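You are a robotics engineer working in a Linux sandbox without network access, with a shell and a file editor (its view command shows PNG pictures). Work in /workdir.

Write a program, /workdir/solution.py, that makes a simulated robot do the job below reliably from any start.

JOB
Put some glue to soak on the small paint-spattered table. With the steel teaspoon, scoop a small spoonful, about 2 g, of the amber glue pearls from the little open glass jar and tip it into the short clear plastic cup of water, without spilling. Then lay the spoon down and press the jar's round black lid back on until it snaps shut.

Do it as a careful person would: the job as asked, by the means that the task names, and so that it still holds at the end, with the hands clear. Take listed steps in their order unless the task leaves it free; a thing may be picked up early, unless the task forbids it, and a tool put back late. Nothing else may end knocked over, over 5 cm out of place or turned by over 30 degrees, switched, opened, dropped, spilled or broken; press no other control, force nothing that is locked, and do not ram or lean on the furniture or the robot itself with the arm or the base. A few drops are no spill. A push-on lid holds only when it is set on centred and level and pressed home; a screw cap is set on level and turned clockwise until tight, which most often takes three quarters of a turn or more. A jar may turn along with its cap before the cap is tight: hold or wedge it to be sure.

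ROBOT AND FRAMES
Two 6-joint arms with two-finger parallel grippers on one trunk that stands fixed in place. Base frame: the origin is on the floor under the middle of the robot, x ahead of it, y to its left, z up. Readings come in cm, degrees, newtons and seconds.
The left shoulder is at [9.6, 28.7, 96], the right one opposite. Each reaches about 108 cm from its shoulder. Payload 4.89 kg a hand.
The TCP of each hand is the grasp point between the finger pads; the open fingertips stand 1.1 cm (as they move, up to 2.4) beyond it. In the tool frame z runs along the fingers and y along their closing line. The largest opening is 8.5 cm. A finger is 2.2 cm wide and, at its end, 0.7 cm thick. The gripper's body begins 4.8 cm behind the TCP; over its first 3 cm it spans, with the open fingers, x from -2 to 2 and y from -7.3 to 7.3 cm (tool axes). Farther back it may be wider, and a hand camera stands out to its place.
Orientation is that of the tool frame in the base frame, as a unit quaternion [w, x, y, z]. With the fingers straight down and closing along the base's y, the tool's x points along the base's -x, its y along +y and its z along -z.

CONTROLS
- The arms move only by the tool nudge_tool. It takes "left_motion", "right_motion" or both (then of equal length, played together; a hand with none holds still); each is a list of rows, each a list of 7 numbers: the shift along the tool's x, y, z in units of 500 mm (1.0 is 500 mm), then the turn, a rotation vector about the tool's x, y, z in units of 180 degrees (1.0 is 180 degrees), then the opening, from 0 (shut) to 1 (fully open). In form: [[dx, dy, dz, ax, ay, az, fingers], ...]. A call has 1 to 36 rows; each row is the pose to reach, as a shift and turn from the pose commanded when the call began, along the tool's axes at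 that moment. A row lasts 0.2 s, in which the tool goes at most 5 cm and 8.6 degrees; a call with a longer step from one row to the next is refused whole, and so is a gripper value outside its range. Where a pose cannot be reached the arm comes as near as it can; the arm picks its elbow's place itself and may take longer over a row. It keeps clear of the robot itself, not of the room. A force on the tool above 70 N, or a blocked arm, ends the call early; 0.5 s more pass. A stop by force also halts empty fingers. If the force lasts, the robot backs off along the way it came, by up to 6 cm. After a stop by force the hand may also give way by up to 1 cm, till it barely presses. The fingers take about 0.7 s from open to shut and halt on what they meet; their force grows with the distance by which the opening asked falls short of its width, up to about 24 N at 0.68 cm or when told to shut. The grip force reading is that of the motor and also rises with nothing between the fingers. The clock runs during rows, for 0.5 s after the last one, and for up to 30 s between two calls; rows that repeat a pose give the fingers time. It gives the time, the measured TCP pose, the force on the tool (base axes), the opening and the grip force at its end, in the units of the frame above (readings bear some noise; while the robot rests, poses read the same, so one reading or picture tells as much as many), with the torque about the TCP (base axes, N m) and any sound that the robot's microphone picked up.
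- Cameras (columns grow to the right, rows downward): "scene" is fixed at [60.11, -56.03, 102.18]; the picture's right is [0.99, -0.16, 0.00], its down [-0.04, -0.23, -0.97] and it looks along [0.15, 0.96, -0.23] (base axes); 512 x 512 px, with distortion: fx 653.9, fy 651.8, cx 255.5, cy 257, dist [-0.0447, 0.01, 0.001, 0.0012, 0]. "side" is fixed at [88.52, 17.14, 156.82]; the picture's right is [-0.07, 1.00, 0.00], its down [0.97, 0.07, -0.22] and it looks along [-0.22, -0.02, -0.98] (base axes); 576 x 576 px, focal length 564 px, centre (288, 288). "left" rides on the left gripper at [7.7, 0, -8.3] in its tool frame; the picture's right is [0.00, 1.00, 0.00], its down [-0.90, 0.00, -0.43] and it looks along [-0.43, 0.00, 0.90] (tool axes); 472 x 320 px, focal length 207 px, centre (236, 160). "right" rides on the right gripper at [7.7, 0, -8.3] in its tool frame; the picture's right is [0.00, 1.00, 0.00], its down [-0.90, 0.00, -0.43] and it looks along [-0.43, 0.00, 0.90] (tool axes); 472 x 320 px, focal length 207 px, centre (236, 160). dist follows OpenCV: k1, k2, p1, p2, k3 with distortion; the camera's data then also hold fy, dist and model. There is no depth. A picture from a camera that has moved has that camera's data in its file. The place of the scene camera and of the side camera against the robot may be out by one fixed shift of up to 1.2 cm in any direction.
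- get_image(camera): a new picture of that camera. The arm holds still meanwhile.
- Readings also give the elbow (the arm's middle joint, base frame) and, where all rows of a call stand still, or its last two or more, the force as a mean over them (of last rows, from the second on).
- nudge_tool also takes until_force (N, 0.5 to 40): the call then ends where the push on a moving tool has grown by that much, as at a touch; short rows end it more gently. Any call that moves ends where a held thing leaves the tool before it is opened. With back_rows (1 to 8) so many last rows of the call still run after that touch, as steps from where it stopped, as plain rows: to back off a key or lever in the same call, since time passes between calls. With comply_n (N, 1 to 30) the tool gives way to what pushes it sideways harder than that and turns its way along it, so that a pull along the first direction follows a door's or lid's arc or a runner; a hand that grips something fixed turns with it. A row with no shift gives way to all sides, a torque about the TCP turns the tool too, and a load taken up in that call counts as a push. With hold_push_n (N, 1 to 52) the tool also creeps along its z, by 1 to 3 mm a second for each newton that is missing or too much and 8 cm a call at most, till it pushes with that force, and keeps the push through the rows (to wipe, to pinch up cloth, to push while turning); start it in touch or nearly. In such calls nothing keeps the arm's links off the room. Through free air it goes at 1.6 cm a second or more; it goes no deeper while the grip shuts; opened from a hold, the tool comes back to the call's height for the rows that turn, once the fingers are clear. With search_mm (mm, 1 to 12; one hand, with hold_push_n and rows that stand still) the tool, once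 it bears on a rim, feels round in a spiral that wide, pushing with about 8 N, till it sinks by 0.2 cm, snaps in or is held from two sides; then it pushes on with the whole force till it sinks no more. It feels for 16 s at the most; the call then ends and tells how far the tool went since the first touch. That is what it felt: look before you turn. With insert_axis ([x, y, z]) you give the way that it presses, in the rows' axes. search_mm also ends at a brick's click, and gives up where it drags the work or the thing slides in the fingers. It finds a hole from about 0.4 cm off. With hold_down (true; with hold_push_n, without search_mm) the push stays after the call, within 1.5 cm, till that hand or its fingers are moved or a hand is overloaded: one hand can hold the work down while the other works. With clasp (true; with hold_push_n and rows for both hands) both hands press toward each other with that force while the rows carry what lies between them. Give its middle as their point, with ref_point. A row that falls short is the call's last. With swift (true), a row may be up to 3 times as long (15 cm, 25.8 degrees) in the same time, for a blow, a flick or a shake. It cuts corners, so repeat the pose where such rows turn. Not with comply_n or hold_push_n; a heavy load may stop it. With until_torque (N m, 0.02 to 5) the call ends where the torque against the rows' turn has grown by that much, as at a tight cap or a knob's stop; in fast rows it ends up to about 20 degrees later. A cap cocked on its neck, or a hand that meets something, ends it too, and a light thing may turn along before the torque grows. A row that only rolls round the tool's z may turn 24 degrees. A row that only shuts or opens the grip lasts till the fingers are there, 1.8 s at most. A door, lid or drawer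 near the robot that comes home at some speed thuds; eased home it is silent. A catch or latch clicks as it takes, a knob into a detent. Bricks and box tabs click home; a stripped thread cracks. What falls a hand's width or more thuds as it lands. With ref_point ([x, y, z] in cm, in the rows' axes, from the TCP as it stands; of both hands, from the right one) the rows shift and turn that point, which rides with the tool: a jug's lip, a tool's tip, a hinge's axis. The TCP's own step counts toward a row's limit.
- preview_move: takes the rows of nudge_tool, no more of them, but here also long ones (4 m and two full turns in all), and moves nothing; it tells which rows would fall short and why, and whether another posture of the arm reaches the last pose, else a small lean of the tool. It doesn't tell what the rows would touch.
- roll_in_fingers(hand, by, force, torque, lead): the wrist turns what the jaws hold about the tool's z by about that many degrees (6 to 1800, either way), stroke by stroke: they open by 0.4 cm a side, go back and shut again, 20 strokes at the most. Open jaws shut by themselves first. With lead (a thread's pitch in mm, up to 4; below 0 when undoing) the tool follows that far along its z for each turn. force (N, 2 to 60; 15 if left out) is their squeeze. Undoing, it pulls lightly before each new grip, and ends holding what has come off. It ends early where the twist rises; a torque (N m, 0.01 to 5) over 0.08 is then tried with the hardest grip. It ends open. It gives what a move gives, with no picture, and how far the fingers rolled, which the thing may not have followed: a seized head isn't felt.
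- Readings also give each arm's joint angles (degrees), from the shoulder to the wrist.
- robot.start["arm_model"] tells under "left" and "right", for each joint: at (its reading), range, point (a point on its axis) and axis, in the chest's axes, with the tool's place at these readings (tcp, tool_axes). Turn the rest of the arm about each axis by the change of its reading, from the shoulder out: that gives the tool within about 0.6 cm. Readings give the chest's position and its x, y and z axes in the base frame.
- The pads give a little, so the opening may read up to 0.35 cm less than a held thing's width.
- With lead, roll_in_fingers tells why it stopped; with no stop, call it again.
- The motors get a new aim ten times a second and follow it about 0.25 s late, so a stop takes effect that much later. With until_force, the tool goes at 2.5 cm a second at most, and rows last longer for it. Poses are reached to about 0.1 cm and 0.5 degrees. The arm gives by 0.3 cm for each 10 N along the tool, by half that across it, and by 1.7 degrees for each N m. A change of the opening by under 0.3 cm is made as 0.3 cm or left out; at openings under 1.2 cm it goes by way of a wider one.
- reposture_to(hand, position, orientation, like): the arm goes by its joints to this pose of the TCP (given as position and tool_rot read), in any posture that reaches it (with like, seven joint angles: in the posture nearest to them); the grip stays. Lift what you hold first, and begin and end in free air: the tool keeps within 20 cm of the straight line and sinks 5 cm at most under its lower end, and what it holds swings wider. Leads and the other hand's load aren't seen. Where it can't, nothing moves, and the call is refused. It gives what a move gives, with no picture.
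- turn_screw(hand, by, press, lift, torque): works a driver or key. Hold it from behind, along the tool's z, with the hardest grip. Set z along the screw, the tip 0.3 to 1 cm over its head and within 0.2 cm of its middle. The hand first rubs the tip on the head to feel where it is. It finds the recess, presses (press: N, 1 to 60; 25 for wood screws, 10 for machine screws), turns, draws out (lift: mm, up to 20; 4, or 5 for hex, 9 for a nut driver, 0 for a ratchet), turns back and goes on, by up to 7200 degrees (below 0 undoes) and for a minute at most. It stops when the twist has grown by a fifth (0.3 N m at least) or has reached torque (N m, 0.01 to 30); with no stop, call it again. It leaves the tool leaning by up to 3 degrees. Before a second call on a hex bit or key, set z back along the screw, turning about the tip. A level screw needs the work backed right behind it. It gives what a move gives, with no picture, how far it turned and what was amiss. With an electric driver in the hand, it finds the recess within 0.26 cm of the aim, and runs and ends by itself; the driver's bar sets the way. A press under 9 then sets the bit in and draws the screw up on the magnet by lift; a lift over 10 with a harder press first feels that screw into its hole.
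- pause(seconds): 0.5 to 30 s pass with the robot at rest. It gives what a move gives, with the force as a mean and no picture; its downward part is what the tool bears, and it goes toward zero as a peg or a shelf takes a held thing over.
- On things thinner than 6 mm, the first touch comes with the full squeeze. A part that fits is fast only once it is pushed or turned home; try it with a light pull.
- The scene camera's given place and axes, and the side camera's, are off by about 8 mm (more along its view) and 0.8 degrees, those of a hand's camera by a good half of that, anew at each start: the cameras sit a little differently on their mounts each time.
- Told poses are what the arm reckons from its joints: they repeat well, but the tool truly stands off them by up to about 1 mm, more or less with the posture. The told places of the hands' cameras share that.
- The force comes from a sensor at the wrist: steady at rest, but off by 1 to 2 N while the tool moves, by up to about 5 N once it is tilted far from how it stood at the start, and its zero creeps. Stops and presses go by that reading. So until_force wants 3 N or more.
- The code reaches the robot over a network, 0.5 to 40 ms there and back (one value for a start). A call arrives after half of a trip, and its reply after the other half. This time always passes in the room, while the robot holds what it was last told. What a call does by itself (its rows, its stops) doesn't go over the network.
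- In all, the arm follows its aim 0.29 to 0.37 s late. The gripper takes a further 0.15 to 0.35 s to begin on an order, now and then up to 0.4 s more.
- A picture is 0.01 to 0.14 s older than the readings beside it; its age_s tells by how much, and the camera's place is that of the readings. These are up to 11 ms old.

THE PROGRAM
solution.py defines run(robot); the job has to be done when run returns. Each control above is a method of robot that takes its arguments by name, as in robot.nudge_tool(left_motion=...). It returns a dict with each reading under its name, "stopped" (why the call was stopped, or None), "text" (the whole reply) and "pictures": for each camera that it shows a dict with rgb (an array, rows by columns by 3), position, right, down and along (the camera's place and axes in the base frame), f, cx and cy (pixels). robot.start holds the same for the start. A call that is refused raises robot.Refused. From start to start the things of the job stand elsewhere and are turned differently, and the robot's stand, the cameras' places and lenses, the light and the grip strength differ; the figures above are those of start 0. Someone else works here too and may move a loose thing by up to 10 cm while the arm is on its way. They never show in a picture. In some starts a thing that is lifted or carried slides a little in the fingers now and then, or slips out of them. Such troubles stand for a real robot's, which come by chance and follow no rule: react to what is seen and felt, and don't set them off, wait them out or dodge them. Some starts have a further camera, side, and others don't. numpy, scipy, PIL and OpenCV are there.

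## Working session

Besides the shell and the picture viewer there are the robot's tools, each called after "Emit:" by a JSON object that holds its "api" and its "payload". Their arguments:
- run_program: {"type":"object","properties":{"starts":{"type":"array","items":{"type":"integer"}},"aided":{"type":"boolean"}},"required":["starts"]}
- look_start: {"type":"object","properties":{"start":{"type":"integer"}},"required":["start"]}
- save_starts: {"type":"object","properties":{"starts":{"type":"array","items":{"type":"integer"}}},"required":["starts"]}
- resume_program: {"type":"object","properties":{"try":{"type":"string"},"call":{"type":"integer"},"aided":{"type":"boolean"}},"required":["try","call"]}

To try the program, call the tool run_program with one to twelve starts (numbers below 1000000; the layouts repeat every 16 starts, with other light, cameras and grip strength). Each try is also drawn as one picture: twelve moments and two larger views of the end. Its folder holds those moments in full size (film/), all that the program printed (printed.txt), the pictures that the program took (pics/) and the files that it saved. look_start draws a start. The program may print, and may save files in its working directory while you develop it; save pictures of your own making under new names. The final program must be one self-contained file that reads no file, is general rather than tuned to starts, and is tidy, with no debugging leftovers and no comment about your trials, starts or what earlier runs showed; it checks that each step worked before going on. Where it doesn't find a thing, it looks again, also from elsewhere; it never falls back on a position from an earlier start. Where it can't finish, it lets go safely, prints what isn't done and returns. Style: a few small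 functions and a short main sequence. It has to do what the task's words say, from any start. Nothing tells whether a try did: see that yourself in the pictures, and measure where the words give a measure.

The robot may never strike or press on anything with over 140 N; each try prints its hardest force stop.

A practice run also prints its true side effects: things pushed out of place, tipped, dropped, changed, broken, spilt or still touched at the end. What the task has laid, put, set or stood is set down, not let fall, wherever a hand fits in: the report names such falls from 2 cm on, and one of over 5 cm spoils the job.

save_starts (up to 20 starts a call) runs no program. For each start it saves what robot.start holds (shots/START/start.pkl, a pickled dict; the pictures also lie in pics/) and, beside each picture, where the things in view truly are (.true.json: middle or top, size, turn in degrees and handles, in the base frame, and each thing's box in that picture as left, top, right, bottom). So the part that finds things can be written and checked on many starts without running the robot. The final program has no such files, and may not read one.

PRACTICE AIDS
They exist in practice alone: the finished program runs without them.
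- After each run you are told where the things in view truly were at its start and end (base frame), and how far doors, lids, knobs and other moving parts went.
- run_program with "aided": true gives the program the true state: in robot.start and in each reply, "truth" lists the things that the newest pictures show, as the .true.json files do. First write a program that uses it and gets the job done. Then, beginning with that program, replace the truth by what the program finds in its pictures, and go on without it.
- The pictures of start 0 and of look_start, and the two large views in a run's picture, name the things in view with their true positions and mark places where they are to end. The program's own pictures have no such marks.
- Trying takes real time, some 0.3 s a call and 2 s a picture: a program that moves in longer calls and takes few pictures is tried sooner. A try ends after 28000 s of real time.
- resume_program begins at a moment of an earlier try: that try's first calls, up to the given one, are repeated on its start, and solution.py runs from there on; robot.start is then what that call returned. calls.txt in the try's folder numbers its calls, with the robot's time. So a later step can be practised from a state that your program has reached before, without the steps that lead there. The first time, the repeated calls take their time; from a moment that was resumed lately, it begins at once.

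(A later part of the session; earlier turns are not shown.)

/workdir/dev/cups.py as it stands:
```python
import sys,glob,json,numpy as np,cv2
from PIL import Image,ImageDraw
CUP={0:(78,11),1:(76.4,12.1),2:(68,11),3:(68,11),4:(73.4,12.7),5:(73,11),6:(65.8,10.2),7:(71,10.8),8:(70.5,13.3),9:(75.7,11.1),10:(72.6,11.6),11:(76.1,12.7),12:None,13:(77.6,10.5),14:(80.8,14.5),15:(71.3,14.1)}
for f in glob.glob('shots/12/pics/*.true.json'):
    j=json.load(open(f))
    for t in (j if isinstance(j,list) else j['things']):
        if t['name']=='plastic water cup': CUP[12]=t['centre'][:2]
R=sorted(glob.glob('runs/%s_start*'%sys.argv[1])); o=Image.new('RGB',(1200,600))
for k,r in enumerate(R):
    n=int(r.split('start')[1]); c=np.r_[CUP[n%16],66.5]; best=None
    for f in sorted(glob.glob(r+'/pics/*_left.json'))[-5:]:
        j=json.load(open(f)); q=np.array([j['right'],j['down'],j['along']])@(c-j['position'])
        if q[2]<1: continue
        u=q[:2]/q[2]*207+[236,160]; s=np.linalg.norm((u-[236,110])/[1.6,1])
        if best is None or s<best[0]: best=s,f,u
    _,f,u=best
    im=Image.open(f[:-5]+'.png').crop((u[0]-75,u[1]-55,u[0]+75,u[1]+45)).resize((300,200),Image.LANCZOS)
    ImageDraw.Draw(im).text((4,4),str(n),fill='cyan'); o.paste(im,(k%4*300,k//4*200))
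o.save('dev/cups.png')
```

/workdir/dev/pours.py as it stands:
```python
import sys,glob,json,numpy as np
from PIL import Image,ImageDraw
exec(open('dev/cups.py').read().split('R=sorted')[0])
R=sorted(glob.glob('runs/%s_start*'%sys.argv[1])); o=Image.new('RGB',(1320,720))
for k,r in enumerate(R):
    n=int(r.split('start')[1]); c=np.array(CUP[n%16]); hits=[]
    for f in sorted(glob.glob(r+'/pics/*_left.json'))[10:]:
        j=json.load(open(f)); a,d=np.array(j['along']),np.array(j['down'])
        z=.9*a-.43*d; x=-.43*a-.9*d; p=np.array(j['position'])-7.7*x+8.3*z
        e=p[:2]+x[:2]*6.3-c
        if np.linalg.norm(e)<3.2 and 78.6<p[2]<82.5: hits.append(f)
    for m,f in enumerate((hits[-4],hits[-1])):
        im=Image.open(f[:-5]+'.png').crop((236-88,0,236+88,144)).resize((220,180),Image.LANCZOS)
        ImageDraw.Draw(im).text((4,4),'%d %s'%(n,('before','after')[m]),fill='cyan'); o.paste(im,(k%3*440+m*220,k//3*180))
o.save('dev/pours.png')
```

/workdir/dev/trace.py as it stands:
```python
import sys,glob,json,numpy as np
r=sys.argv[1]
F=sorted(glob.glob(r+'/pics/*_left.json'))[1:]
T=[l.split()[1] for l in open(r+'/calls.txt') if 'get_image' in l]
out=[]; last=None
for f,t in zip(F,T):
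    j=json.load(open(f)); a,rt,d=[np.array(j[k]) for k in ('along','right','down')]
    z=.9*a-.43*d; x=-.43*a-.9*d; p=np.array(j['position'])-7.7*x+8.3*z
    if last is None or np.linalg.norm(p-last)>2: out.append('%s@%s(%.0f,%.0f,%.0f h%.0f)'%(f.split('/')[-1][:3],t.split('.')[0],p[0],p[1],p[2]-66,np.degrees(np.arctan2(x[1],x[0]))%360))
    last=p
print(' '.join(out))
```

View /workdir/dev/pours.png

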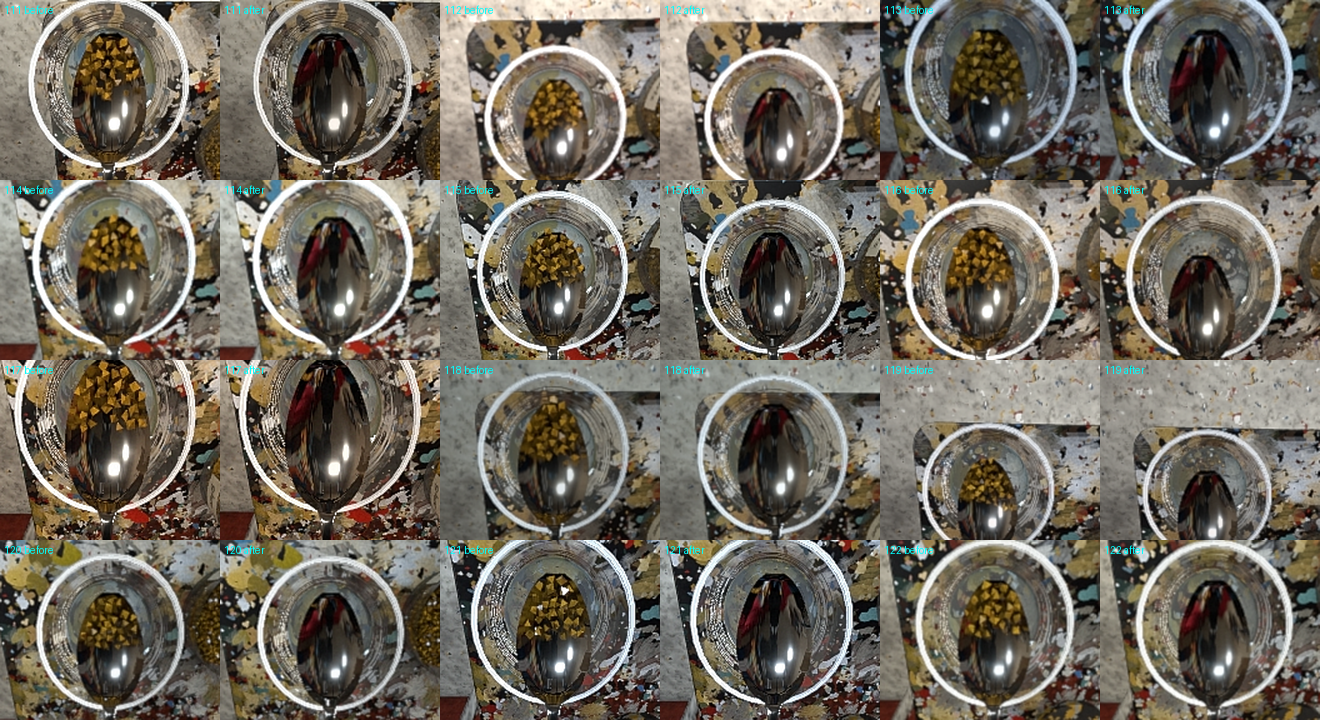

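Emit:
{"api": "run_program", "payload": {"starts": [123,124,125,126,127,128,129,130,131,132,133,134]}}

```text
start 123: the program ran to its end; ended at 651 s after 445 calls; force stops 0; side effects: none; picture: runs/063_start123/film.png
truly, at the start (base frame, cm): teaspoon middle [94.4, 38.7, 67.1], turned -13.0 degrees; glue pearls jar middle [90.0, 9.7, 68.5], turned 21.0 degrees; plastic water cup middle [76.1, 12.7, 69.9], turned 4.0 degrees; square-headed lily slat middle [60.6, 65.9, 98.2], turned 0.0 degrees; pale lily slat middle [69.1, 65.9, 98.1], turned 0.0 degrees; coppered lily slat middle [52.5, 65.9, 97.9], turned 0.0 degrees; grape slat middle [77.9, 65.9, 98.0], turned 0.0 degrees; water lily slat middle [44.5, 65.9, 97.9], turned 0.0 degrees; paint rag middle [78.3, 45.6, 67.9], its own corners [[70.0, 44.1, 65.7], [83.7, 41.1, 66.4], [86.0, 46.0, 66.4], [73.0, 49.4, 66.1]], 36% lying open; laurel slat middle [36.8, 65.8, 97.6], turned 0.0 degrees; rinsing mug middle [86.0, 52.4, 69.6], turned 135.0 degrees; plastic palette middle [89.3, 37.0, 66.2], turned -90.0 degrees; silvered olive slat middle [29.0, 65.8, 97.5], turned 0.0 degrees
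truly, at the end (base frame, cm): teaspoon middle [94.4, 38.7, 67.1], turned -13.0 degrees; glue pearls jar middle [90.3, 9.1, 68.5], turned 24.0 degrees; plastic water cup middle [76.1, 12.7, 69.9], turned 4.0 degrees; plastic palette middle [89.3, 37.0, 66.2], turned -90.0 degrees; paint rag middle [78.3, 45.6, 67.9], its own corners [[70.0, 44.1, 65.7], [83.7, 41.1, 66.4], [86.0, 46.0, 66.4], [73.0, 49.4, 66.1]], 36% lying open; rinsing mug middle [86.0, 52.4, 69.6], turned 135.0 degrees; fine brush middle [108.0, 37.3, 84.9], turned 77.0 degrees; picture card middle [108.8, 41.8, 84.5], turned -90.0 degrees; dark blue pot lid middle [109.6, 33.3, 73.6], turned -92.0 degrees; wicker basket middle [109.2, 41.1, 79.2], turned -88.0 degrees; red paint pot middle [109.6, 39.2, 70.6], turned -89.0 degrees; dark blue paint pot middle [109.6, 33.3, 70.6], turned -92.0 degrees; green earth pot lid middle [109.6, 25.6, 73.6], turned -88.0 degrees; white paint pot middle [109.6, 45.2, 70.6], turned -91.0 degrees; fine brush middle [100.9, 17.7, 66.2], turned 94.0 degrees; green earth paint pot middle [109.6, 25.6, 70.6], turned -88.0 degrees
About 1.8 g of pearls tipped into the cup.

start 124: the program ran to its end; ended at 335 s after 193 calls; force stops 0; side effects: none; picture: runs/063_start124/film.png
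truly, at the start (base frame, cm): teaspoon middle [88.4, 36.6, 67.1], turned 56.0 degrees; glue pearls jar middle [70.3, 22.6, 68.5], turned -30.0 degrees; plastic water cup middle [74.4, 11.2, 69.9], turned -74.0 degrees; coppered lily slat middle [47.4, 65.9, 97.9], turned 0.0 degrees; square-headed lily slat middle [55.6, 65.9, 98.2], turned 0.0 degrees; water lily slat middle [39.5, 65.9, 97.9], turned 0.0 degrees; pale lily slat middle [64.1, 65.9, 98.1], turned 0.0 degrees; laurel slat middle [31.8, 65.8, 97.6], turned 0.0 degrees; grape slat middle [72.9, 65.9, 98.0], turned 0.0 degrees; silvered olive slat middle [24.0, 65.8, 97.5], turned 0.0 degrees; paint rag middle [73.3, 45.6, 67.9], its own corners [[65.0, 44.1, 65.7], [78.7, 41.1, 66.4], [81.0, 46.0, 66.4], [68.0, 49.4, 66.1]], 36% lying open; hook chain middle [21.8, 62.2, 68.5], turned to 0.0 degrees (shut -70.0, open 70.0); rinsing mug middle [81.0, 52.4, 69.6], turned 135.0 degrees; bead string middle [19.7, 61.9, 65.7]
truly, at the end (base frame, cm): teaspoon middle [87.8, 35.7, 67.1], turned 56.0 degrees; glue pearls jar middle [70.2, 22.7, 68.5], turned -27.0 degrees; plastic water cup middle [74.4, 11.2, 69.9], turned -74.0 degrees; plastic palette middle [84.4, 36.9, 66.2], turned -90.0 degrees; paint rag middle [73.3, 45.6, 67.9], its own corners [[65.0, 44.1, 65.7], [78.6, 41.2, 66.4], [81.0, 46.0, 66.4], [68.0, 49.4, 66.1]], 36% lying open; glue pearls lid middle [70.2, 22.7, 70.8], turned -111.0 degrees; rinsing mug middle [81.0, 52.4, 69.6], turned 135.0 degrees; fine brush middle [103.0, 37.3, 84.9], turned 77.0 degrees; dark blue pot lid middle [104.6, 33.3, 73.6], turned -92.0 degrees; picture card middle [103.8, 41.8, 84.5], turned -90.0 degrees; fine brush middle [95.9, 17.7, 66.2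], turned 94.0 degrees; wicker basket middle [104.2, 41.2, 79.2], turned -88.0 degrees; dark blue paint pot middle [104.6, 33.3, 70.6], turned -92.0 degrees; red paint pot middle [104.6, 39.2, 70.6], turned -89.0 degrees; green earth pot lid middle [104.6, 25.6, 73.6], turned -88.0 degrees; green earth paint pot middle [104.6, 25.6, 70.6], turned -88.0 degrees
truly, parts that move: hook chain turns from -70 (shut) to 70 (open) degrees: 0 at the start, 0 to 0 on the way, 0 at the end
About 2.1 g of pearls tipped into the cup.

start 125: the program ran to its end; ended at 388 s after 236 calls; force stops 0; side effects: none; picture: runs/063_start125/film.png
truly, at the start (base frame, cm): teaspoon middle [88.8, 40.4, 67.1], turned -9.0 degrees; glue pearls jar middle [72.8, 23.4, 68.5], turned 175.0 degrees; plastic water cup middle [77.6, 10.5, 69.9], turned -102.0 degrees; square-headed lily slat middle [55.6, 65.9, 98.2], turned 0.0 degrees; coppered lily slat middle [47.5, 65.9, 97.9], turned 0.0 degrees; pale lily slat middle [64.1, 65.9, 98.1], turned 0.0 degrees; water lily slat middle [39.5, 65.9, 97.9], turned 0.0 degrees; grape slat middle [72.9, 65.9, 98.0], turned 0.0 degrees; laurel slat middle [31.8, 65.8, 97.6], turned 0.0 degrees; silvered olive slat middle [24.0, 65.8, 97.5], turned 0.0 degrees; paint rag middle [73.3, 45.6, 67.9], its own corners [[65.0, 44.1, 65.7], [78.7, 41.1, 66.4], [81.0, 46.0, 66.4], [68.0, 49.4, 66.1]], 36% lying open; rinsing mug middle [81.0, 52.4, 69.6], turned 135.0 degrees; glue pearls lid middle [88.0, 19.0, 66.6], turned -90.0 degrees; chrome maulstick middle [93.0, -1.2, 59.1], turned -90.0 degrees; dark green pot lid middle [104.6, 7.8, 73.6], turned -92.0 degrees
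truly, at the end (base frame, cm): teaspoon middle [88.1, 40.5, 67.1], turned -9.0 degrees; glue pearls jar middle [72.8, 23.4, 68.5], turned 175.0 degrees; plastic water cup middle [77.6, 10.5, 69.9], turned -102.0 degrees; plastic palette middle [84.4, 36.9, 66.2], turned -90.0 degrees; paint rag middle [72.2, 43.7, 66.7], its own corners [[63.4, 36.6, 61.8], [76.1, 33.8, 66.7], [81.3, 46.5, 66.2], [67.9, 49.4, 66.1]], 62% lying open; rinsing mug middle [81.1, 52.5, 69.6], turned 135.0 degrees; glue pearls lid middle [72.8, 23.4, 70.8], turned -82.0 degrees; fine brush middle [103.0, 37.3, 84.9], turned 77.0 degrees; picture card middle [103.8, 41.8, 84.5], turned -90.0 degrees; red pot lid middle [104.6, 39.2, 73.6], turned -89.0 degrees; wicker basket middle [104.2, 41.1, 79.2], turned -88.0 degrees; dark blue pot lid middle [104.6, 33.3, 73.6], turned -92.0 degrees; red paint pot middle [104.6, 39.2, 70.6], turned -89.0 degrees; dark blue paint pot middle [104.6, 33.3, 70.6], turned -92.0 degrees; white paint pot middle [104.6, 45.2, 70.6], turned -91.0 degrees; raw sienna pot lid middle [104.6, 51.1, 73.6], turned -88.0 degrees
The spoon slipped out of the fingers.
About 1.9 g of pearls tipped into the cup.

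start 126: the program ran to its end; ended at 411 s after 252 calls; force stops 0; side effects: none; picture: runs/063_start126/film.png
truly, at the start (base frame, cm): teaspoon middle [85.0, 39.0, 67.1], turned 10.0 degrees; glue pearls jar middle [72.6, 28.1, 68.5], turned 164.0 degrees; plastic water cup middle [80.8, 14.5, 69.9], turned -80.0 degrees; coppered lily slat middle [47.5, 70.9, 97.9], turned 0.0 degrees; square-headed lily slat middle [55.6, 70.9, 98.2], turned 0.0 degrees; water lily slat middle [39.5, 70.9, 97.9], turned 0.0 degrees; pale lily slat middle [64.1, 70.9, 98.1], turned 0.0 degrees; laurel slat middle [31.8, 70.8, 97.6], turned 0.0 degrees; grape slat middle [72.9, 70.9, 98.0], turned 0.0 degrees; silvered olive slat middle [24.0, 70.8, 97.5], turned 0.0 degrees; paint rag middle [73.4, 50.6, 67.9], its own corners [[65.0, 49.1, 65.7], [78.7, 46.1, 66.4], [81.0, 51.0, 66.4], [68.0, 54.4, 66.1]], 36% lying open; olive slat middle [16.3, 70.8, 97.5], turned 0.0 degrees; rinsing mug middle [81.0, 57.4, 69.6], turned 135.0 degrees; hook chain middle [21.9, 67.2, 68.5], turned to 0.0 degrees (shut -70.0, open 70.0); bead string middle [19.8, 66.9, 65.7]
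truly, at the end (base frame, cm): teaspoon middle [83.4, 38.5, 67.1], turned 15.0 degrees; glue pearls jar middle [72.7, 28.1, 68.5], turned 164.0 degrees; plastic water cup middle [80.8, 14.5, 69.9], turned -80.0 degrees; glue pearls lid middle [72.7, 28.1, 70.8], turned -90.0 degrees; plastic palette middle [84.5, 42.0, 66.2], turned -90.0 degrees; paint rag middle [73.4, 50.6, 67.9], its own corners [[65.1, 49.0, 65.7], [78.7, 46.4, 66.4], [81.0, 51.0, 66.4], [68.0, 54.4, 66.1]], 35% lying open; rinsing mug middle [81.0, 57.4, 69.6], turned 135.0 degrees; fine brush middle [103.0, 42.3, 84.9], turned 77.0 degrees; fine brush middle [95.9, 22.7, 66.2], turned 94.0 degrees; dark blue pot lid middle [104.6, 38.3, 73.6], turned -92.0 degrees; green earth pot lid middle [104.6, 30.6, 73.6], turned -88.0 degrees; dark blue paint pot middle [104.6, 38.3, 70.6], turned -92.0 degrees; picture card middle [103.8, 46.8, 84.5], turned -90.0 degrees; wicker basket middle [104.2, 46.1, 79.2], turned -88.0 degrees; green earth paint pot middle [104.6, 30.6, 70.6], turned -88.0 degrees; red paint pot middle [104.6, 44.2, 70.6], turned -89.0 degrees
truly, parts that move: hook chain turns from -70 (shut) to 70 (open) degrees: 0 at the start, 0 to 0 on the way, 0 at the end
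The spoon slipped out of the fingers.
The spoon slipped out of the fingers.
About 1.9 g of pearls tipped into the cup.

start 127: the program ran to its end; ended at 218 s after 121 calls; force stops 0; side effects: none; picture: runs/063_start127/film.png
truly, at the start (base frame, cm): teaspoon middle [89.4, 41.7, 67.2], turned -68.0 degrees; glue pearls jar middle [76.4, 24.7, 68.5], turned -157.0 degrees; plastic water cup middle [71.3, 14.1, 69.9], turned 169.0 degrees; square-headed lily slat middle [55.6, 70.9, 98.2], turned 0.0 degrees; pale lily slat middle [64.1, 70.9, 98.1], turned 0.0 degrees; coppered lily slat middle [47.4, 70.9, 97.9], turned 0.0 degrees; grape slat middle [72.9, 70.9, 98.0], turned 0.0 degrees; water lily slat middle [39.5, 70.9, 97.9], turned 0.0 degrees; paint rag middle [73.3, 50.6, 67.9], its own corners [[65.0, 49.1, 65.7], [78.7, 46.1, 66.4], [81.0, 51.0, 66.4], [68.0, 54.4, 66.1]], 36% lying open; laurel slat middle [31.8, 70.8, 97.6], turned 0.0 degrees; rinsing mug middle [81.0, 57.4, 69.6], turned 135.0 degrees; silvered olive slat middle [24.0, 70.8, 97.5], turned 0.0 degrees; plastic palette middle [84.3, 42.0, 66.2], turned -90.0 degrees; olive slat middle [16.2, 70.8, 97.5], turned 0.0 degrees
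truly, at the end (base frame, cm): teaspoon middle [89.5, 41.8, 67.2], turned -68.0 degrees; glue pearls jar middle [76.8, 24.8, 68.5], turned -152.0 degrees; plastic water cup middle [71.3, 14.1, 69.9], turned 169.0 degrees; plastic palette middle [84.4, 42.0, 66.2], turned -90.0 degrees; paint rag middle [73.3, 50.6, 67.9], its own corners [[65.0, 49.1, 65.7], [78.7, 46.1, 66.4], [81.0, 51.0, 66.4], [68.0, 54.4, 66.1]], 36% lying open; glue pearls lid middle [76.8, 24.8, 70.8], turned -85.0 degrees; rinsing mug middle [81.0, 57.4, 69.6], turned 135.0 degrees; fine brush middle [103.0, 42.3, 84.9], turned 77.0 degrees; dark blue pot lid middle [104.6, 38.3, 73.6], turned -92.0 degrees; picture card middle [103.8, 46.8, 84.5], turned -90.0 degrees; red pot lid middle [104.6, 44.2, 73.6], turned -89.0 degrees; wicker basket middle [104.2, 46.2, 79.2], turned -88.0 degrees; dark blue paint pot middle [104.6, 38.3, 70.6], turned -92.0 degrees; fine brush middle [95.9, 22.7, 66.2], turned 94.0 degrees; red paint pot middle [104.6, 44.2, 70.6], turned -89.0 degrees; green earth pot lid middle [104.6, 30.6, 73.6], turned -88.0 degrees
About 1.8 g of pearls tipped into the cup.

start 128: the program ran to its end; ended at 247 s after 144 calls; force stops 0; side effects: none; picture: runs/063_start128/film.png
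truly, at the start (base frame, cm): teaspoon middle [87.2, 32.5, 67.1], turned 25.0 degrees; glue pearls jar middle [77.7, 21.0, 68.5], turned -48.0 degrees; plastic water cup middle [78.0, 11.0, 69.9], turned -90.0 degrees; coppered lily slat middle [52.5, 65.9, 97.9], turned 0.0 degrees; water lily slat middle [44.5, 65.9, 97.9], turned 0.0 degrees; laurel slat middle [36.8, 65.8, 97.6], turned 0.0 degrees; square-headed lily slat middle [60.6, 65.9, 98.2], turned 0.0 degrees; pale lily slat middle [69.1, 65.9, 98.1], turned 0.0 degrees; grape slat middle [77.9, 65.9, 98.0], turned 0.0 degrees; paint rag middle [78.3, 45.6, 67.9], its own corners [[70.0, 44.1, 65.7], [83.7, 41.1, 66.4], [86.0, 46.0, 66.4], [73.0, 49.4, 66.1]], 36% lying open
truly, at the end (base frame, cm): teaspoon middle [87.2, 32.5, 67.1], turned 26.0 degrees; glue pearls jar middle [77.7, 20.9, 68.5], turned -48.0 degrees; plastic water cup middle [78.0, 11.0, 69.9], turned -90.0 degrees; glue pearls lid middle [77.7, 20.9, 70.8], turned -130.0 degrees; plastic palette middle [89.3, 37.0, 66.2], turned -90.0 degrees; paint rag middle [78.3, 45.6, 67.9], its own corners [[70.0, 44.1, 65.7], [83.7, 41.1, 66.4], [86.0, 46.0, 66.4], [73.0, 49.4, 66.1]], 36% lying open; rinsing mug middle [86.0, 52.4, 69.6], turned 135.0 degrees; fine brush middle [100.9, 17.7, 66.2], turned 94.0 degrees; fine brush middle [102.8, 15.4, 66.4], turned 87.0 degrees; dark blue paint pot middle [109.6, 33.3, 70.6], turned -92.0 degrees; picture card middle [108.8, 41.8, 84.5], turned -90.0 degrees; wicker basket middle [109.2, 41.1, 79.2], turned -88.0 degrees; fine brush middle [104.3, 14.9, 66.3], turned 87.0 degrees; violet pot lid middle [109.6, 19.7, 73.6], turned -91.0 degrees; violet paint pot middle [109.6, 19.7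, 70.6], turned -91.0 degrees; fine brush middle [105.5, 13.2, 66.3], turned 87.0 degrees
About 1.9 g of pearls tipped into the cup.

start 129: the program ran to its end; ended at 230 s after 139 calls; force stops 0; side effects: none; picture: runs/063_start129/film.png
truly, at the start (base frame, cm): teaspoon middle [82.7, 31.0, 67.1], turned -176.0 degrees; glue pearls jar middle [75.0, 22.0, 68.5], turned -90.0 degrees; plastic water cup middle [76.4, 12.1, 69.9], turned -113.0 degrees; coppered lily slat middle [47.5, 65.9, 97.9], turned 0.0 degrees; square-headed lily slat middle [55.6, 65.9, 98.2], turned 0.0 degrees; pale lily slat middle [64.1, 65.9, 98.1], turned 0.0 degrees; water lily slat middle [39.5, 65.9, 97.9], turned 0.0 degrees; laurel slat middle [31.8, 65.8, 97.6], turned 0.0 degrees; grape slat middle [72.9, 65.9, 98.0], turned 0.0 degrees; paint rag middle [73.3, 45.6, 67.9], its own corners [[65.0, 44.1, 65.7], [78.7, 41.1, 66.4], [81.0, 46.0, 66.4], [68.0, 49.4, 66.1]], 36% lying open; silvered olive slat middle [24.0, 65.8, 97.5], turned 0.0 degrees; rinsing mug middle [81.0, 52.4, 69.6], turned 135.0 degrees; olive slat middle [16.3, 65.8, 97.5], turned 0.0 degrees; plastic palette middle [84.3, 37.0, 66.2], turned -90.0 degrees; hook chain middle [21.9, 62.2, 68.5], turned to 0.0 degrees (shut -70.0, open 70.0)
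truly, at the end (base frame, cm): teaspoon middle [82.7, 30.9, 67.1], turned -176.0 degrees; glue pearls jar middle [74.8, 22.2, 68.5], turned -88.0 degrees; plastic water cup middle [76.4, 12.1, 69.9], turned -113.0 degrees; glue pearls lid middle [74.8, 22.2, 70.8], turned -124.0 degrees; plastic palette middle [84.4, 36.9, 66.2], turned -90.0 degrees; paint rag middle [73.3, 45.6, 67.9], its own corners [[65.0, 44.0, 65.7], [78.7, 41.1, 66.4], [81.0, 46.0, 66.4], [68.0, 49.4, 66.1]], 36% lying open; fine brush middle [95.9, 17.7, 66.2], turned 94.0 degrees; rinsing mug middle [81.0, 52.4, 69.6], turned 135.0 degrees; fine brush middle [103.0, 37.3, 84.9], turned 77.0 degrees; fine brush middle [97.8, 15.4, 66.4], turned 87.0 degrees; green earth pot lid middle [104.6, 25.6, 73.6], turned -88.0 degrees; dark blue pot lid middle [104.6, 33.3, 73.6], turned -92.0 degrees; green earth paint pot middle [104.6, 25.6, 70.6], turned -88.0 degrees; dark blue paint pot middle [104.6, 33.3, 70.6], turned -92.0 degrees; fine brush middle [99.3, 14.9, 66.3], turned 87.0 degrees; violet pot lid middle [104.6, 19.7, 73.6], turned -91.0 degrees
truly, parts that move: hook chain turns from -70 (shut) to 70 (open) degrees: 0 at the start, 0 to 0 on the way, 0 at the end
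About 1.8 g of pearls tipped into the cup.

start 130: the program ran to its end; ended at 449 s after 282 calls; force stops 0; side effects: none; picture: runs/063_start130/film.png
truly, at the start (base frame, cm): teaspoon middle [76.3, 35.3, 67.1], turned 160.0 degrees; glue pearls jar middle [67.3, 21.2, 68.5], turned -92.0 degrees; plastic water cup middle [68.0, 11.0, 69.9], turned -90.0 degrees; square-headed lily slat middle [50.6, 65.9, 98.2], turned 0.0 degrees; coppered lily slat middle [42.5, 65.9, 97.9], turned 0.0 degrees; pale lily slat middle [59.1, 65.9, 98.1], turned 0.0 degrees; water lily slat middle [34.5, 65.9, 97.9], turned 0.0 degrees; grape slat middle [67.9, 65.9, 98.0], turned 0.0 degrees; laurel slat middle [26.8, 65.8, 97.6], turned 0.0 degrees; paint rag middle [68.3, 45.6, 67.9], its own corners [[60.0, 44.1, 65.7], [73.7, 41.1, 66.4], [76.0, 46.0, 66.4], [63.0, 49.4, 66.1]], 36% lying open; silvered olive slat middle [19.0, 65.8, 97.5], turned 0.0 degrees; rinsing mug middle [76.0, 52.4, 69.6], turned 135.0 degrees; plastic palette middle [79.3, 37.0, 66.2], turned -90.0 degrees; glue pearls lid middle [83.0, 19.0, 66.6], turned -90.0 degrees; olive slat middle [11.3, 65.8, 97.5], turned 0.0 degrees
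truly, at the end (base frame, cm): teaspoon middle [76.9, 35.3, 67.1], turned 160.0 degrees; glue pearls jar middle [67.4, 21.4, 68.5], turned -90.0 degrees; plastic water cup middle [68.0, 11.0, 69.9], turned -90.0 degrees; glue pearls lid middle [67.4, 21.4, 70.8], turned -115.0 degrees; plastic palette middle [79.3, 36.8, 66.2], turned -90.0 degrees; paint rag middle [68.3, 45.5, 67.9], its own corners [[60.1, 44.0, 65.7], [73.7, 41.0, 66.4], [76.0, 46.0, 66.4], [63.0, 49.4, 66.1]], 36% lying open; rinsing mug middle [76.0, 52.4, 69.6], turned 135.0 degrees; fine brush middle [90.9, 17.7, 66.2], turned 94.0 degrees; dark blue pot lid middle [99.6, 33.3, 73.6], turned -92.0 degrees; picture card middle [98.8, 41.8, 84.5], turned -90.0 degrees; dark blue paint pot middle [99.6, 33.3, 70.6], turned -92.0 degrees; wicker basket middle [99.2, 41.1, 79.2], turned -88.0 degrees; red paint pot middle [99.6, 39.2, 70.6], turned -89.0 degrees; fine brush middle [92.8, 15.4, 66.4], turned 87.0 degrees; white paint pot middle [99.6, 45.2, 70.6], turned -91.0 degrees; fine brush middle [94.3, 14.9, 66.3], turned 87.0 degrees
About 2.0 g of pearls tipped into the cup.

start 131: the program ran to its end; ended at 210 s after 121 calls; force stops 0; side effects: none; picture: runs/063_start131/film.png
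truly, at the start (base frame, cm): teaspoon middle [82.9, 35.5, 67.1], turned -161.0 degrees; glue pearls jar middle [67.5, 20.9, 68.5], turned -59.0 degrees; plastic water cup middle [68.0, 11.0, 69.9], turned -90.0 degrees; paint rag middle [68.3, 45.6, 67.9], its own corners [[60.0, 44.1, 65.7], [73.7, 41.1, 66.4], [76.0, 46.0, 66.4], [63.0, 49.4, 66.1]], 36% lying open; pale lily slat middle [59.1, 65.9, 98.1], turned 0.0 degrees; square-headed lily slat middle [50.6, 65.9, 98.2], turned 0.0 degrees; grape slat middle [67.9, 65.9, 98.0], turned 0.0 degrees; coppered lily slat middle [42.5, 65.9, 97.9], turned 0.0 degrees; rinsing mug middle [76.0, 52.4, 69.6], turned 135.0 degrees; plastic palette middle [79.3, 37.0, 66.2], turned -90.0 degrees; water lily slat middle [34.5, 65.9, 97.9], turned 0.0 degrees; laurel slat middle [26.8, 65.8, 97.6], turned 0.0 degrees; fine brush middle [98.0, 37.3, 84.9], turned 77.0 degrees; picture card middle [98.8, 41.8, 84.5], turned -90.0 degrees; glue pearls lid middle [83.0, 19.0, 66.6], turned -90.0 degrees; round painted panel middle [108.0, -11.6, 82.0], turned -90.0 degrees
truly, at the end (base frame, cm): teaspoon middle [84.6, 36.2, 67.2], turned -161.0 degrees; glue pearls jar middle [67.7, 20.8, 68.5], turned -56.0 degrees; plastic water cup middle [68.0, 11.0, 69.9], turned -90.0 degrees; plastic palette middle [79.3, 36.9, 66.2], turned -90.0 degrees; glue pearls lid middle [67.7, 20.8, 70.8], turned -130.0 degrees; paint rag middle [68.3, 45.6, 67.9], its own corners [[60.0, 44.1, 65.7], [73.7, 41.1, 66.4], [76.0, 46.0, 66.4], [63.0, 49.4, 66.1]], 36% lying open; rinsing mug middle [76.0, 52.4, 69.6], turned 135.0 degrees; fine brush middle [98.0, 37.3, 84.9], turned 77.0 degrees; dark blue pot lid middle [99.6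, 33.3, 73.6], turned -92.0 degrees; fine brush middle [90.9, 17.7, 66.2], turned 94.0 degrees; picture card middle [98.8, 41.8, 84.5], turned -90.0 degrees; dark blue paint pot middle [99.6, 33.3, 70.6], turned -92.0 degrees; wicker basket middle [99.2, 41.1, 79.2], turned -88.0 degrees; green earth pot lid middle [99.6, 25.6, 73.6], turned -88.0 degrees; red paint pot middle [99.6, 39.2, 70.6], turned -89.0 degrees; green earth paint pot middle [99.6, 25.6, 70.6], turned -88.0 degrees
About 2.3 g of pearls tipped into the cup.

start 132: the program ran to its end; ended at 212 s after 126 calls; force stops 0; side effects: none; picture: runs/063_start132/film.png
truly, at the start (base frame, cm): teaspoon middle [78.8, 36.0, 67.0], turned 18.0 degrees; glue pearls jar middle [71.7, 22.8, 68.5], turned 72.0 degrees; plastic water cup middle [73.4, 12.7, 69.9], turned -173.0 degrees; pale lily slat middle [64.1, 65.9, 98.1], turned 0.0 degrees; square-headed lily slat middle [55.6, 65.9, 98.2], turned 0.0 degrees; grape slat middle [72.9, 65.9, 98.0], turned 0.0 degrees; coppered lily slat middle [47.5, 65.9, 97.9], turned 0.0 degrees; paint rag middle [73.3, 45.6, 67.9], its own corners [[65.0, 44.1, 65.7], [78.7, 41.1, 66.4], [81.0, 46.0, 66.4], [68.0, 49.4, 66.1]], 36% lying open; water lily slat middle [39.5, 65.9, 97.9], turned 0.0 degrees; rinsing mug middle [81.0, 52.4, 69.6], turned 135.0 degrees; laurel slat middle [31.8, 65.8, 97.6], turned 0.0 degrees; plastic palette middle [84.3, 37.0, 66.2], turned -90.0 degrees; picture card middle [103.8, 41.8, 84.5], turned -90.0 degrees; fine brush middle [103.0, 37.3, 84.9], turned 77.0 degrees; glue pearls lid middle [88.0, 19.0, 66.6], turned -90.0 degrees
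truly, at the end (base frame, cm): teaspoon middle [77.3, 35.4, 67.0], turned 18.0 degrees; glue pearls jar middle [71.7, 22.8, 68.5], turned 72.0 degrees; plastic water cup middle [73.4, 12.7, 69.9], turned -173.0 degrees; glue pearls lid middle [71.7, 22.8, 70.8], turned -125.0 degrees; plastic palette middle [84.4, 37.0, 66.2], turned -90.0 degrees; paint rag middle [73.3, 45.6, 67.9], its own corners [[65.0, 44.1, 65.7], [78.7, 41.1, 66.4], [81.0, 46.0, 66.4], [68.0, 49.4, 66.1]], 36% lying open; rinsing mug middle [81.0, 52.4, 69.6], turned 135.0 degrees; fine brush middle [103.0, 37.3, 84.9], turned 77.0 degrees; fine brush middle [95.9, 17.7, 66.2], turned 94.0 degrees; dark blue pot lid middle [104.6, 33.3, 73.6], turned -92.0 degrees; picture card middle [103.8, 41.8, 84.5], turned -90.0 degrees; dark blue paint pot middle [104.6, 33.3, 70.6], turned -92.0 degrees; wicker basket middle [104.2, 41.1, 79.2], turned -88.0 degrees; green earth pot lid middle [104.6, 25.6, 73.6], turned -88.0 degrees; red paint pot middle [104.6, 39.2, 70.6], turned -89.0 degrees; green earth paint pot middle [104.6, 25.6, 70.6], turned -88.0 degrees
About 1.8 g of pearls tipped into the cup.

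start 133: the program ran to its end; ended at 471 s after 310 calls; force stops 0; side effects: none; picture: runs/063_start133/film.png
truly, at the start (base frame, cm): teaspoon middle [88.0, 32.6, 67.1], turned 159.0 degrees; glue pearls jar middle [77.4, 21.5, 68.5], turned 31.0 degrees; plastic water cup middle [73.0, 11.0, 69.9], turned -90.0 degrees; square-headed lily slat middle [55.6, 65.9, 98.2], turned 0.0 degrees; pale lily slat middle [64.1, 65.9, 98.1], turned 0.0 degrees; coppered lily slat middle [47.5, 65.9, 97.9], turned 0.0 degrees; grape slat middle [72.9, 65.9, 98.0], turned 0.0 degrees; paint rag middle [73.3, 45.6, 67.9], its own corners [[65.0, 44.1, 65.7], [78.7, 41.1, 66.4], [81.0, 46.0, 66.4], [68.0, 49.4, 66.1]], 36% lying open; rinsing mug middle [81.0, 52.4, 69.6], turned 135.0 degrees; plastic palette middle [84.3, 37.0, 66.2], turned -90.0 degrees
truly, at the end (base frame, cm): teaspoon middle [88.0, 32.7, 67.1], turned 160.0 degrees; glue pearls jar middle [77.2, 21.7, 68.5], turned 31.0 degrees; plastic water cup middle [73.0, 11.0, 69.9], turned -90.0 degrees; glue pearls lid middle [77.2, 21.7, 70.8], turned -80.0 degrees; plastic palette middle [84.4, 37.0, 66.2], turned -90.0 degrees; paint rag middle [73.3, 45.6, 67.9], its own corners [[65.0, 44.1, 65.7], [78.7, 41.1, 66.4], [81.0, 46.0, 66.4], [68.0, 49.4, 66.1]], 36% lying open; rinsing mug middle [81.0, 52.4, 69.6], turned 135.0 degrees; fine brush middle [95.9, 17.7, 66.2], turned 94.0 degrees; fine brush middle [103.0, 37.3, 84.9], turned 77.0 degrees; green earth pot lid middle [104.6, 25.6, 73.6], turned -88.0 degrees; fine brush middle [97.8, 15.4, 66.4], turned 87.0 degrees; green earth paint pot middle [104.6, 25.6, 70.6], turned -88.0 degrees; picture card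 middle [103.8, 41.8, 84.5], turned -90.0 degrees; wicker basket middle [104.2, 41.1, 79.2], turned -88.0 degrees; violet pot lid middle [104.6, 19.7, 73.6], turned -91.0 degrees; red paint pot middle [104.6, 39.2, 70.6], turned -89.0 degrees
About 2.0 g of pearls tipped into the cup.

start 134: the program ran to its end; ended at 349 s after 212 calls; force stops 0; side effects: none; picture: runs/063_start134/film.png
truly, at the start (base frame, cm): teaspoon middle [75.6, 31.9, 67.1], turned 1.0 degrees; glue pearls jar middle [72.0, 21.3, 68.5], turned 1.0 degrees; plastic water cup middle [65.8, 10.2, 69.9], turned 55.0 degrees; paint rag middle [68.3, 45.6, 67.9], its own corners [[60.0, 44.1, 65.7], [73.7, 41.1, 66.4], [76.0, 46.0, 66.4], [63.0, 49.4, 66.1]], 36% lying open; pale lily slat middle [59.1, 65.9, 98.1], turned 0.0 degrees; grape slat middle [67.9, 65.9, 98.0], turned 0.0 degrees; square-headed lily slat middle [50.6, 65.9, 98.2], turned 0.0 degrees; rinsing mug middle [76.0, 52.4, 69.6], turned 135.0 degrees; plastic palette middle [79.3, 37.0, 66.2], turned -90.0 degrees; coppered lily slat middle [42.5, 65.9, 97.9], turned 0.0 degrees; water lily slat middle [34.5, 65.9, 97.9], turned 0.0 degrees; fine brush middle [98.0, 37.3, 84.9], turned 77.0 degrees; glue pearls lid middle [83.0, 19.0, 66.6], turned -90.0 degrees; picture card middle [98.8, 41.8, 84.5], turned -90.0 degrees; wicker basket middle [99.2, 41.1, 79.2], turned -88.0 degrees; laurel slat middle [26.8, 65.8, 97.6], turned 0.0 degrees
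truly, at the end (base frame, cm): teaspoon middle [74.5, 32.1, 67.1], turned -6.0 degrees; glue pearls jar middle [71.9, 21.1, 68.5], turned 2.0 degrees; plastic water cup middle [65.8, 10.2, 69.9], turned 55.0 degrees; glue pearls lid middle [71.9, 21.1, 70.8], turned -90.0 degrees; plastic palette middle [79.4, 37.0, 66.2], turned -90.0 degrees; paint rag middle [68.3, 45.6, 67.9], its own corners [[60.0, 44.0, 65.7], [73.7, 41.1, 66.4], [76.0, 46.0, 66.4], [63.0, 49.4, 66.1]], 36% lying open; rinsing mug middle [76.0, 52.4, 69.6], turned 135.0 degrees; fine brush middle [90.9, 17.7, 66.2], turned 94.0 degrees; fine brush middle [98.0, 37.3, 84.9], turned 77.0 degrees; fine brush middle [92.8, 15.4, 66.4], turned 87.0 degrees; dark blue pot lid middle [99.6, 33.3, 73.6], turned -92.0 degrees; green earth pot lid middle [99.6, 25.6, 73.6], turned -88.0 degrees; dark blue paint pot middle [99.6, 33.3, 70.6], turned -92.0 degrees; green earth paint pot middle [99.6, 25.6, 70.6], turned -88.0 degrees; fine brush middle [94.3, 14.9, 66.3], turned 87.0 degrees; picture card middle [98.8, 41.8, 84.5], turned -90.0 degrees
The spoon slipped out of the fingers.
About 2.0 g of pearls tipped into the cup.
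```

```bash
cd /workdir && python dev/pours.py 063 && python - <<'E'
from PIL import Image,ImageDraw
import glob
o=Image.new('RGB',(1320,720+330)); o.paste(Image.open('dev/pours.png'),(0,0))
k=0
for n in (123,125):
    F=sorted(glob.glob(f'runs/063_start{n}/film/*.png'))
    for f,t in ((F[0],'start'),(F[-1],'end')):
        im=Image.open(f).crop((180,120,520,400)).resize((330,272),Image.LANCZOS).point(lambda v:int(255*(v/255)**0.7))
        ImageDraw.Draw(im).text((4,4),f'{n} {t}',fill='cyan'); o.paste(im,(k*330,730)); k+=1
o.crop((0,0,1320,1002)).save('dev/chk063.png')
E
python dev/trace.py runs/063_start123 | cut -c1-1500 | fold -w 220 | tail -5; md5sum solution.py dev/final_062.py runs/063_start134/solution.py; grep -c slipped runs/06[23]_start*/printed.txt | grep -v ':0'; grep -h "Not done" runs/06[23]_start*/printed.txt
```

```text
003@3(72,27,26 h180) 006@6(80,34,23 h250) 008@8(88,38,24 h270) 011@12(82,40,24 h180) 013@13(84,28,23 h180) 016@17(86,28,24 h95) 018@18(78,20,22 h110) 020@21(70,22,22 h180) 023@23(76,26,20 h180) 032@50(89,39,12 h347) 034@
52(91,39,7 h346) 047@73(79,20,18 h180) 050@76(91,6,16 h180) 052@77(94,17,15 h180) 064@82(93,15,14 h235) 077@103(93,16,11 h235) 130@172(93,15,14 h234) 136@178(79,20,18 h180) 138@180(91,6,16 h180) 141@182(94,17,15 h180) 15
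2@186(93,15,14 h235) 164@207(93,16,11 h234) 202@256(82,13,14 h180) 214@276(93,15,14 h235) 220@282(79,20,18 h180) 222@284(91,6,16 h180) 224@286(94,17,15 h180) 236@290(93,15,14 h234) 247@311(93,16,11 h234) 315@408(93,15,14
 h234) 321@414(79,20,18 h180) 323@416(91,6,16 h180) 325@417(94,17,15 h180) 336@422(93,15,14 h234) 347@443(93,16,11 h235) 376@485(93,15,14 h234) 382@491(79,20,18 h180) 384@493(91,6,16 h180) 386@495(94,17,15 h180) 397@499(
93,15,14 h234) 408@520(93,16,11 h234) 426@542(82,13,14 h179) 446@573(89,38,12 h346) 462@596(95,20,11 h205) 469@608(93,19,2 h205) 473@612(94,14,12 h196) 479@616(90,10,11 h180)
530b61856d83b0de7d94804685851834  solution.py
530b61856d83b0de7d94804685851834  dev/final_062.py
530b61856d83b0de7d94804685851834  runs/063_start134/solution.py
runs/062_start112/printed.txt:2
runs/063_start125/printed.txt:1
runs/063_start126/printed.txt:2
runs/063_start134/printed.txt:1
```

View /workdir/dev/chk063.png

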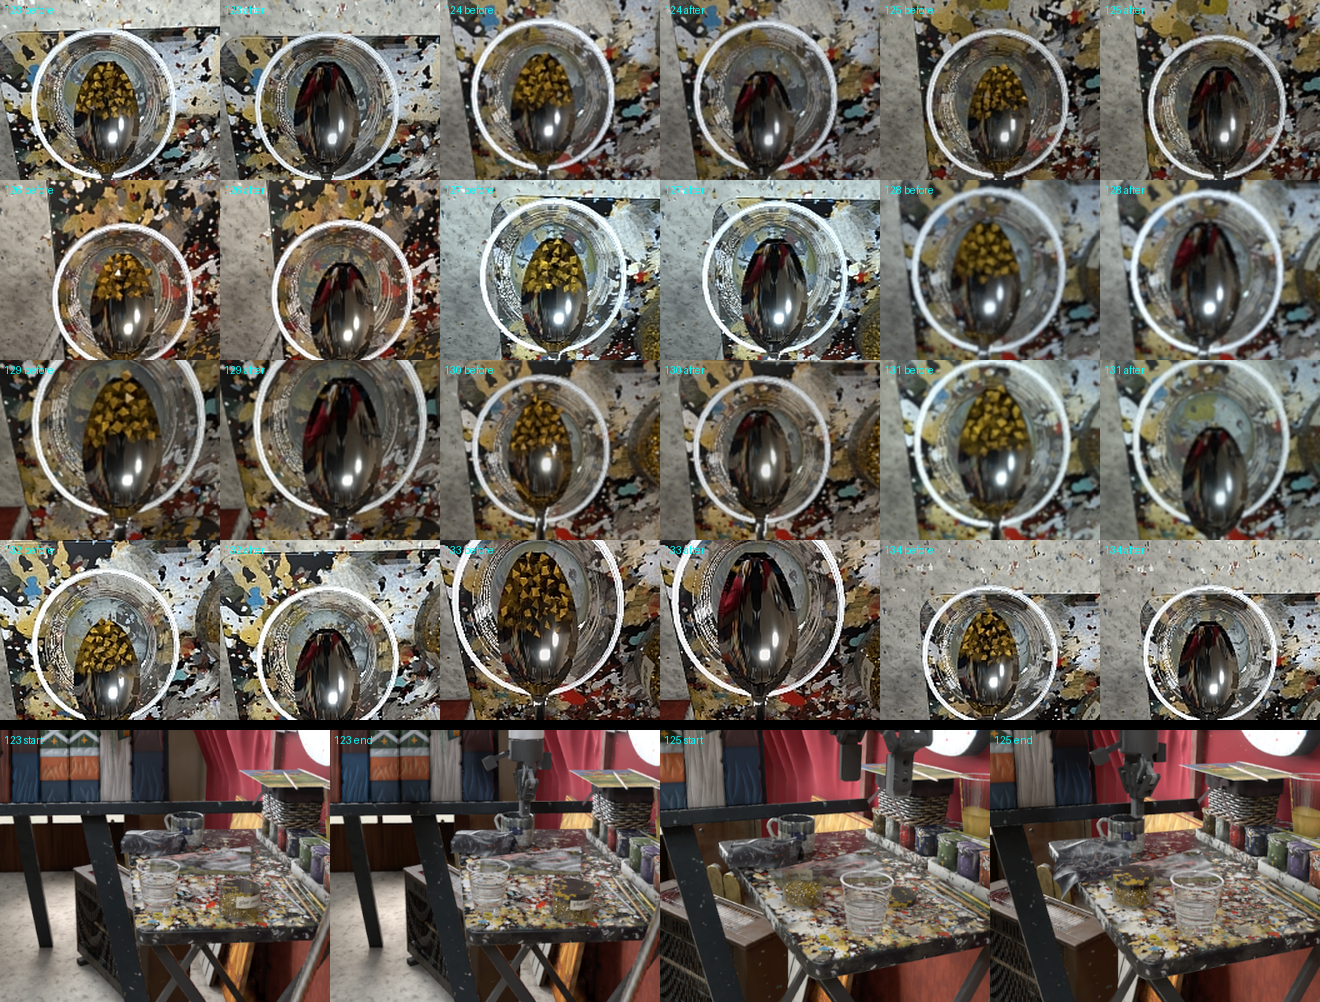

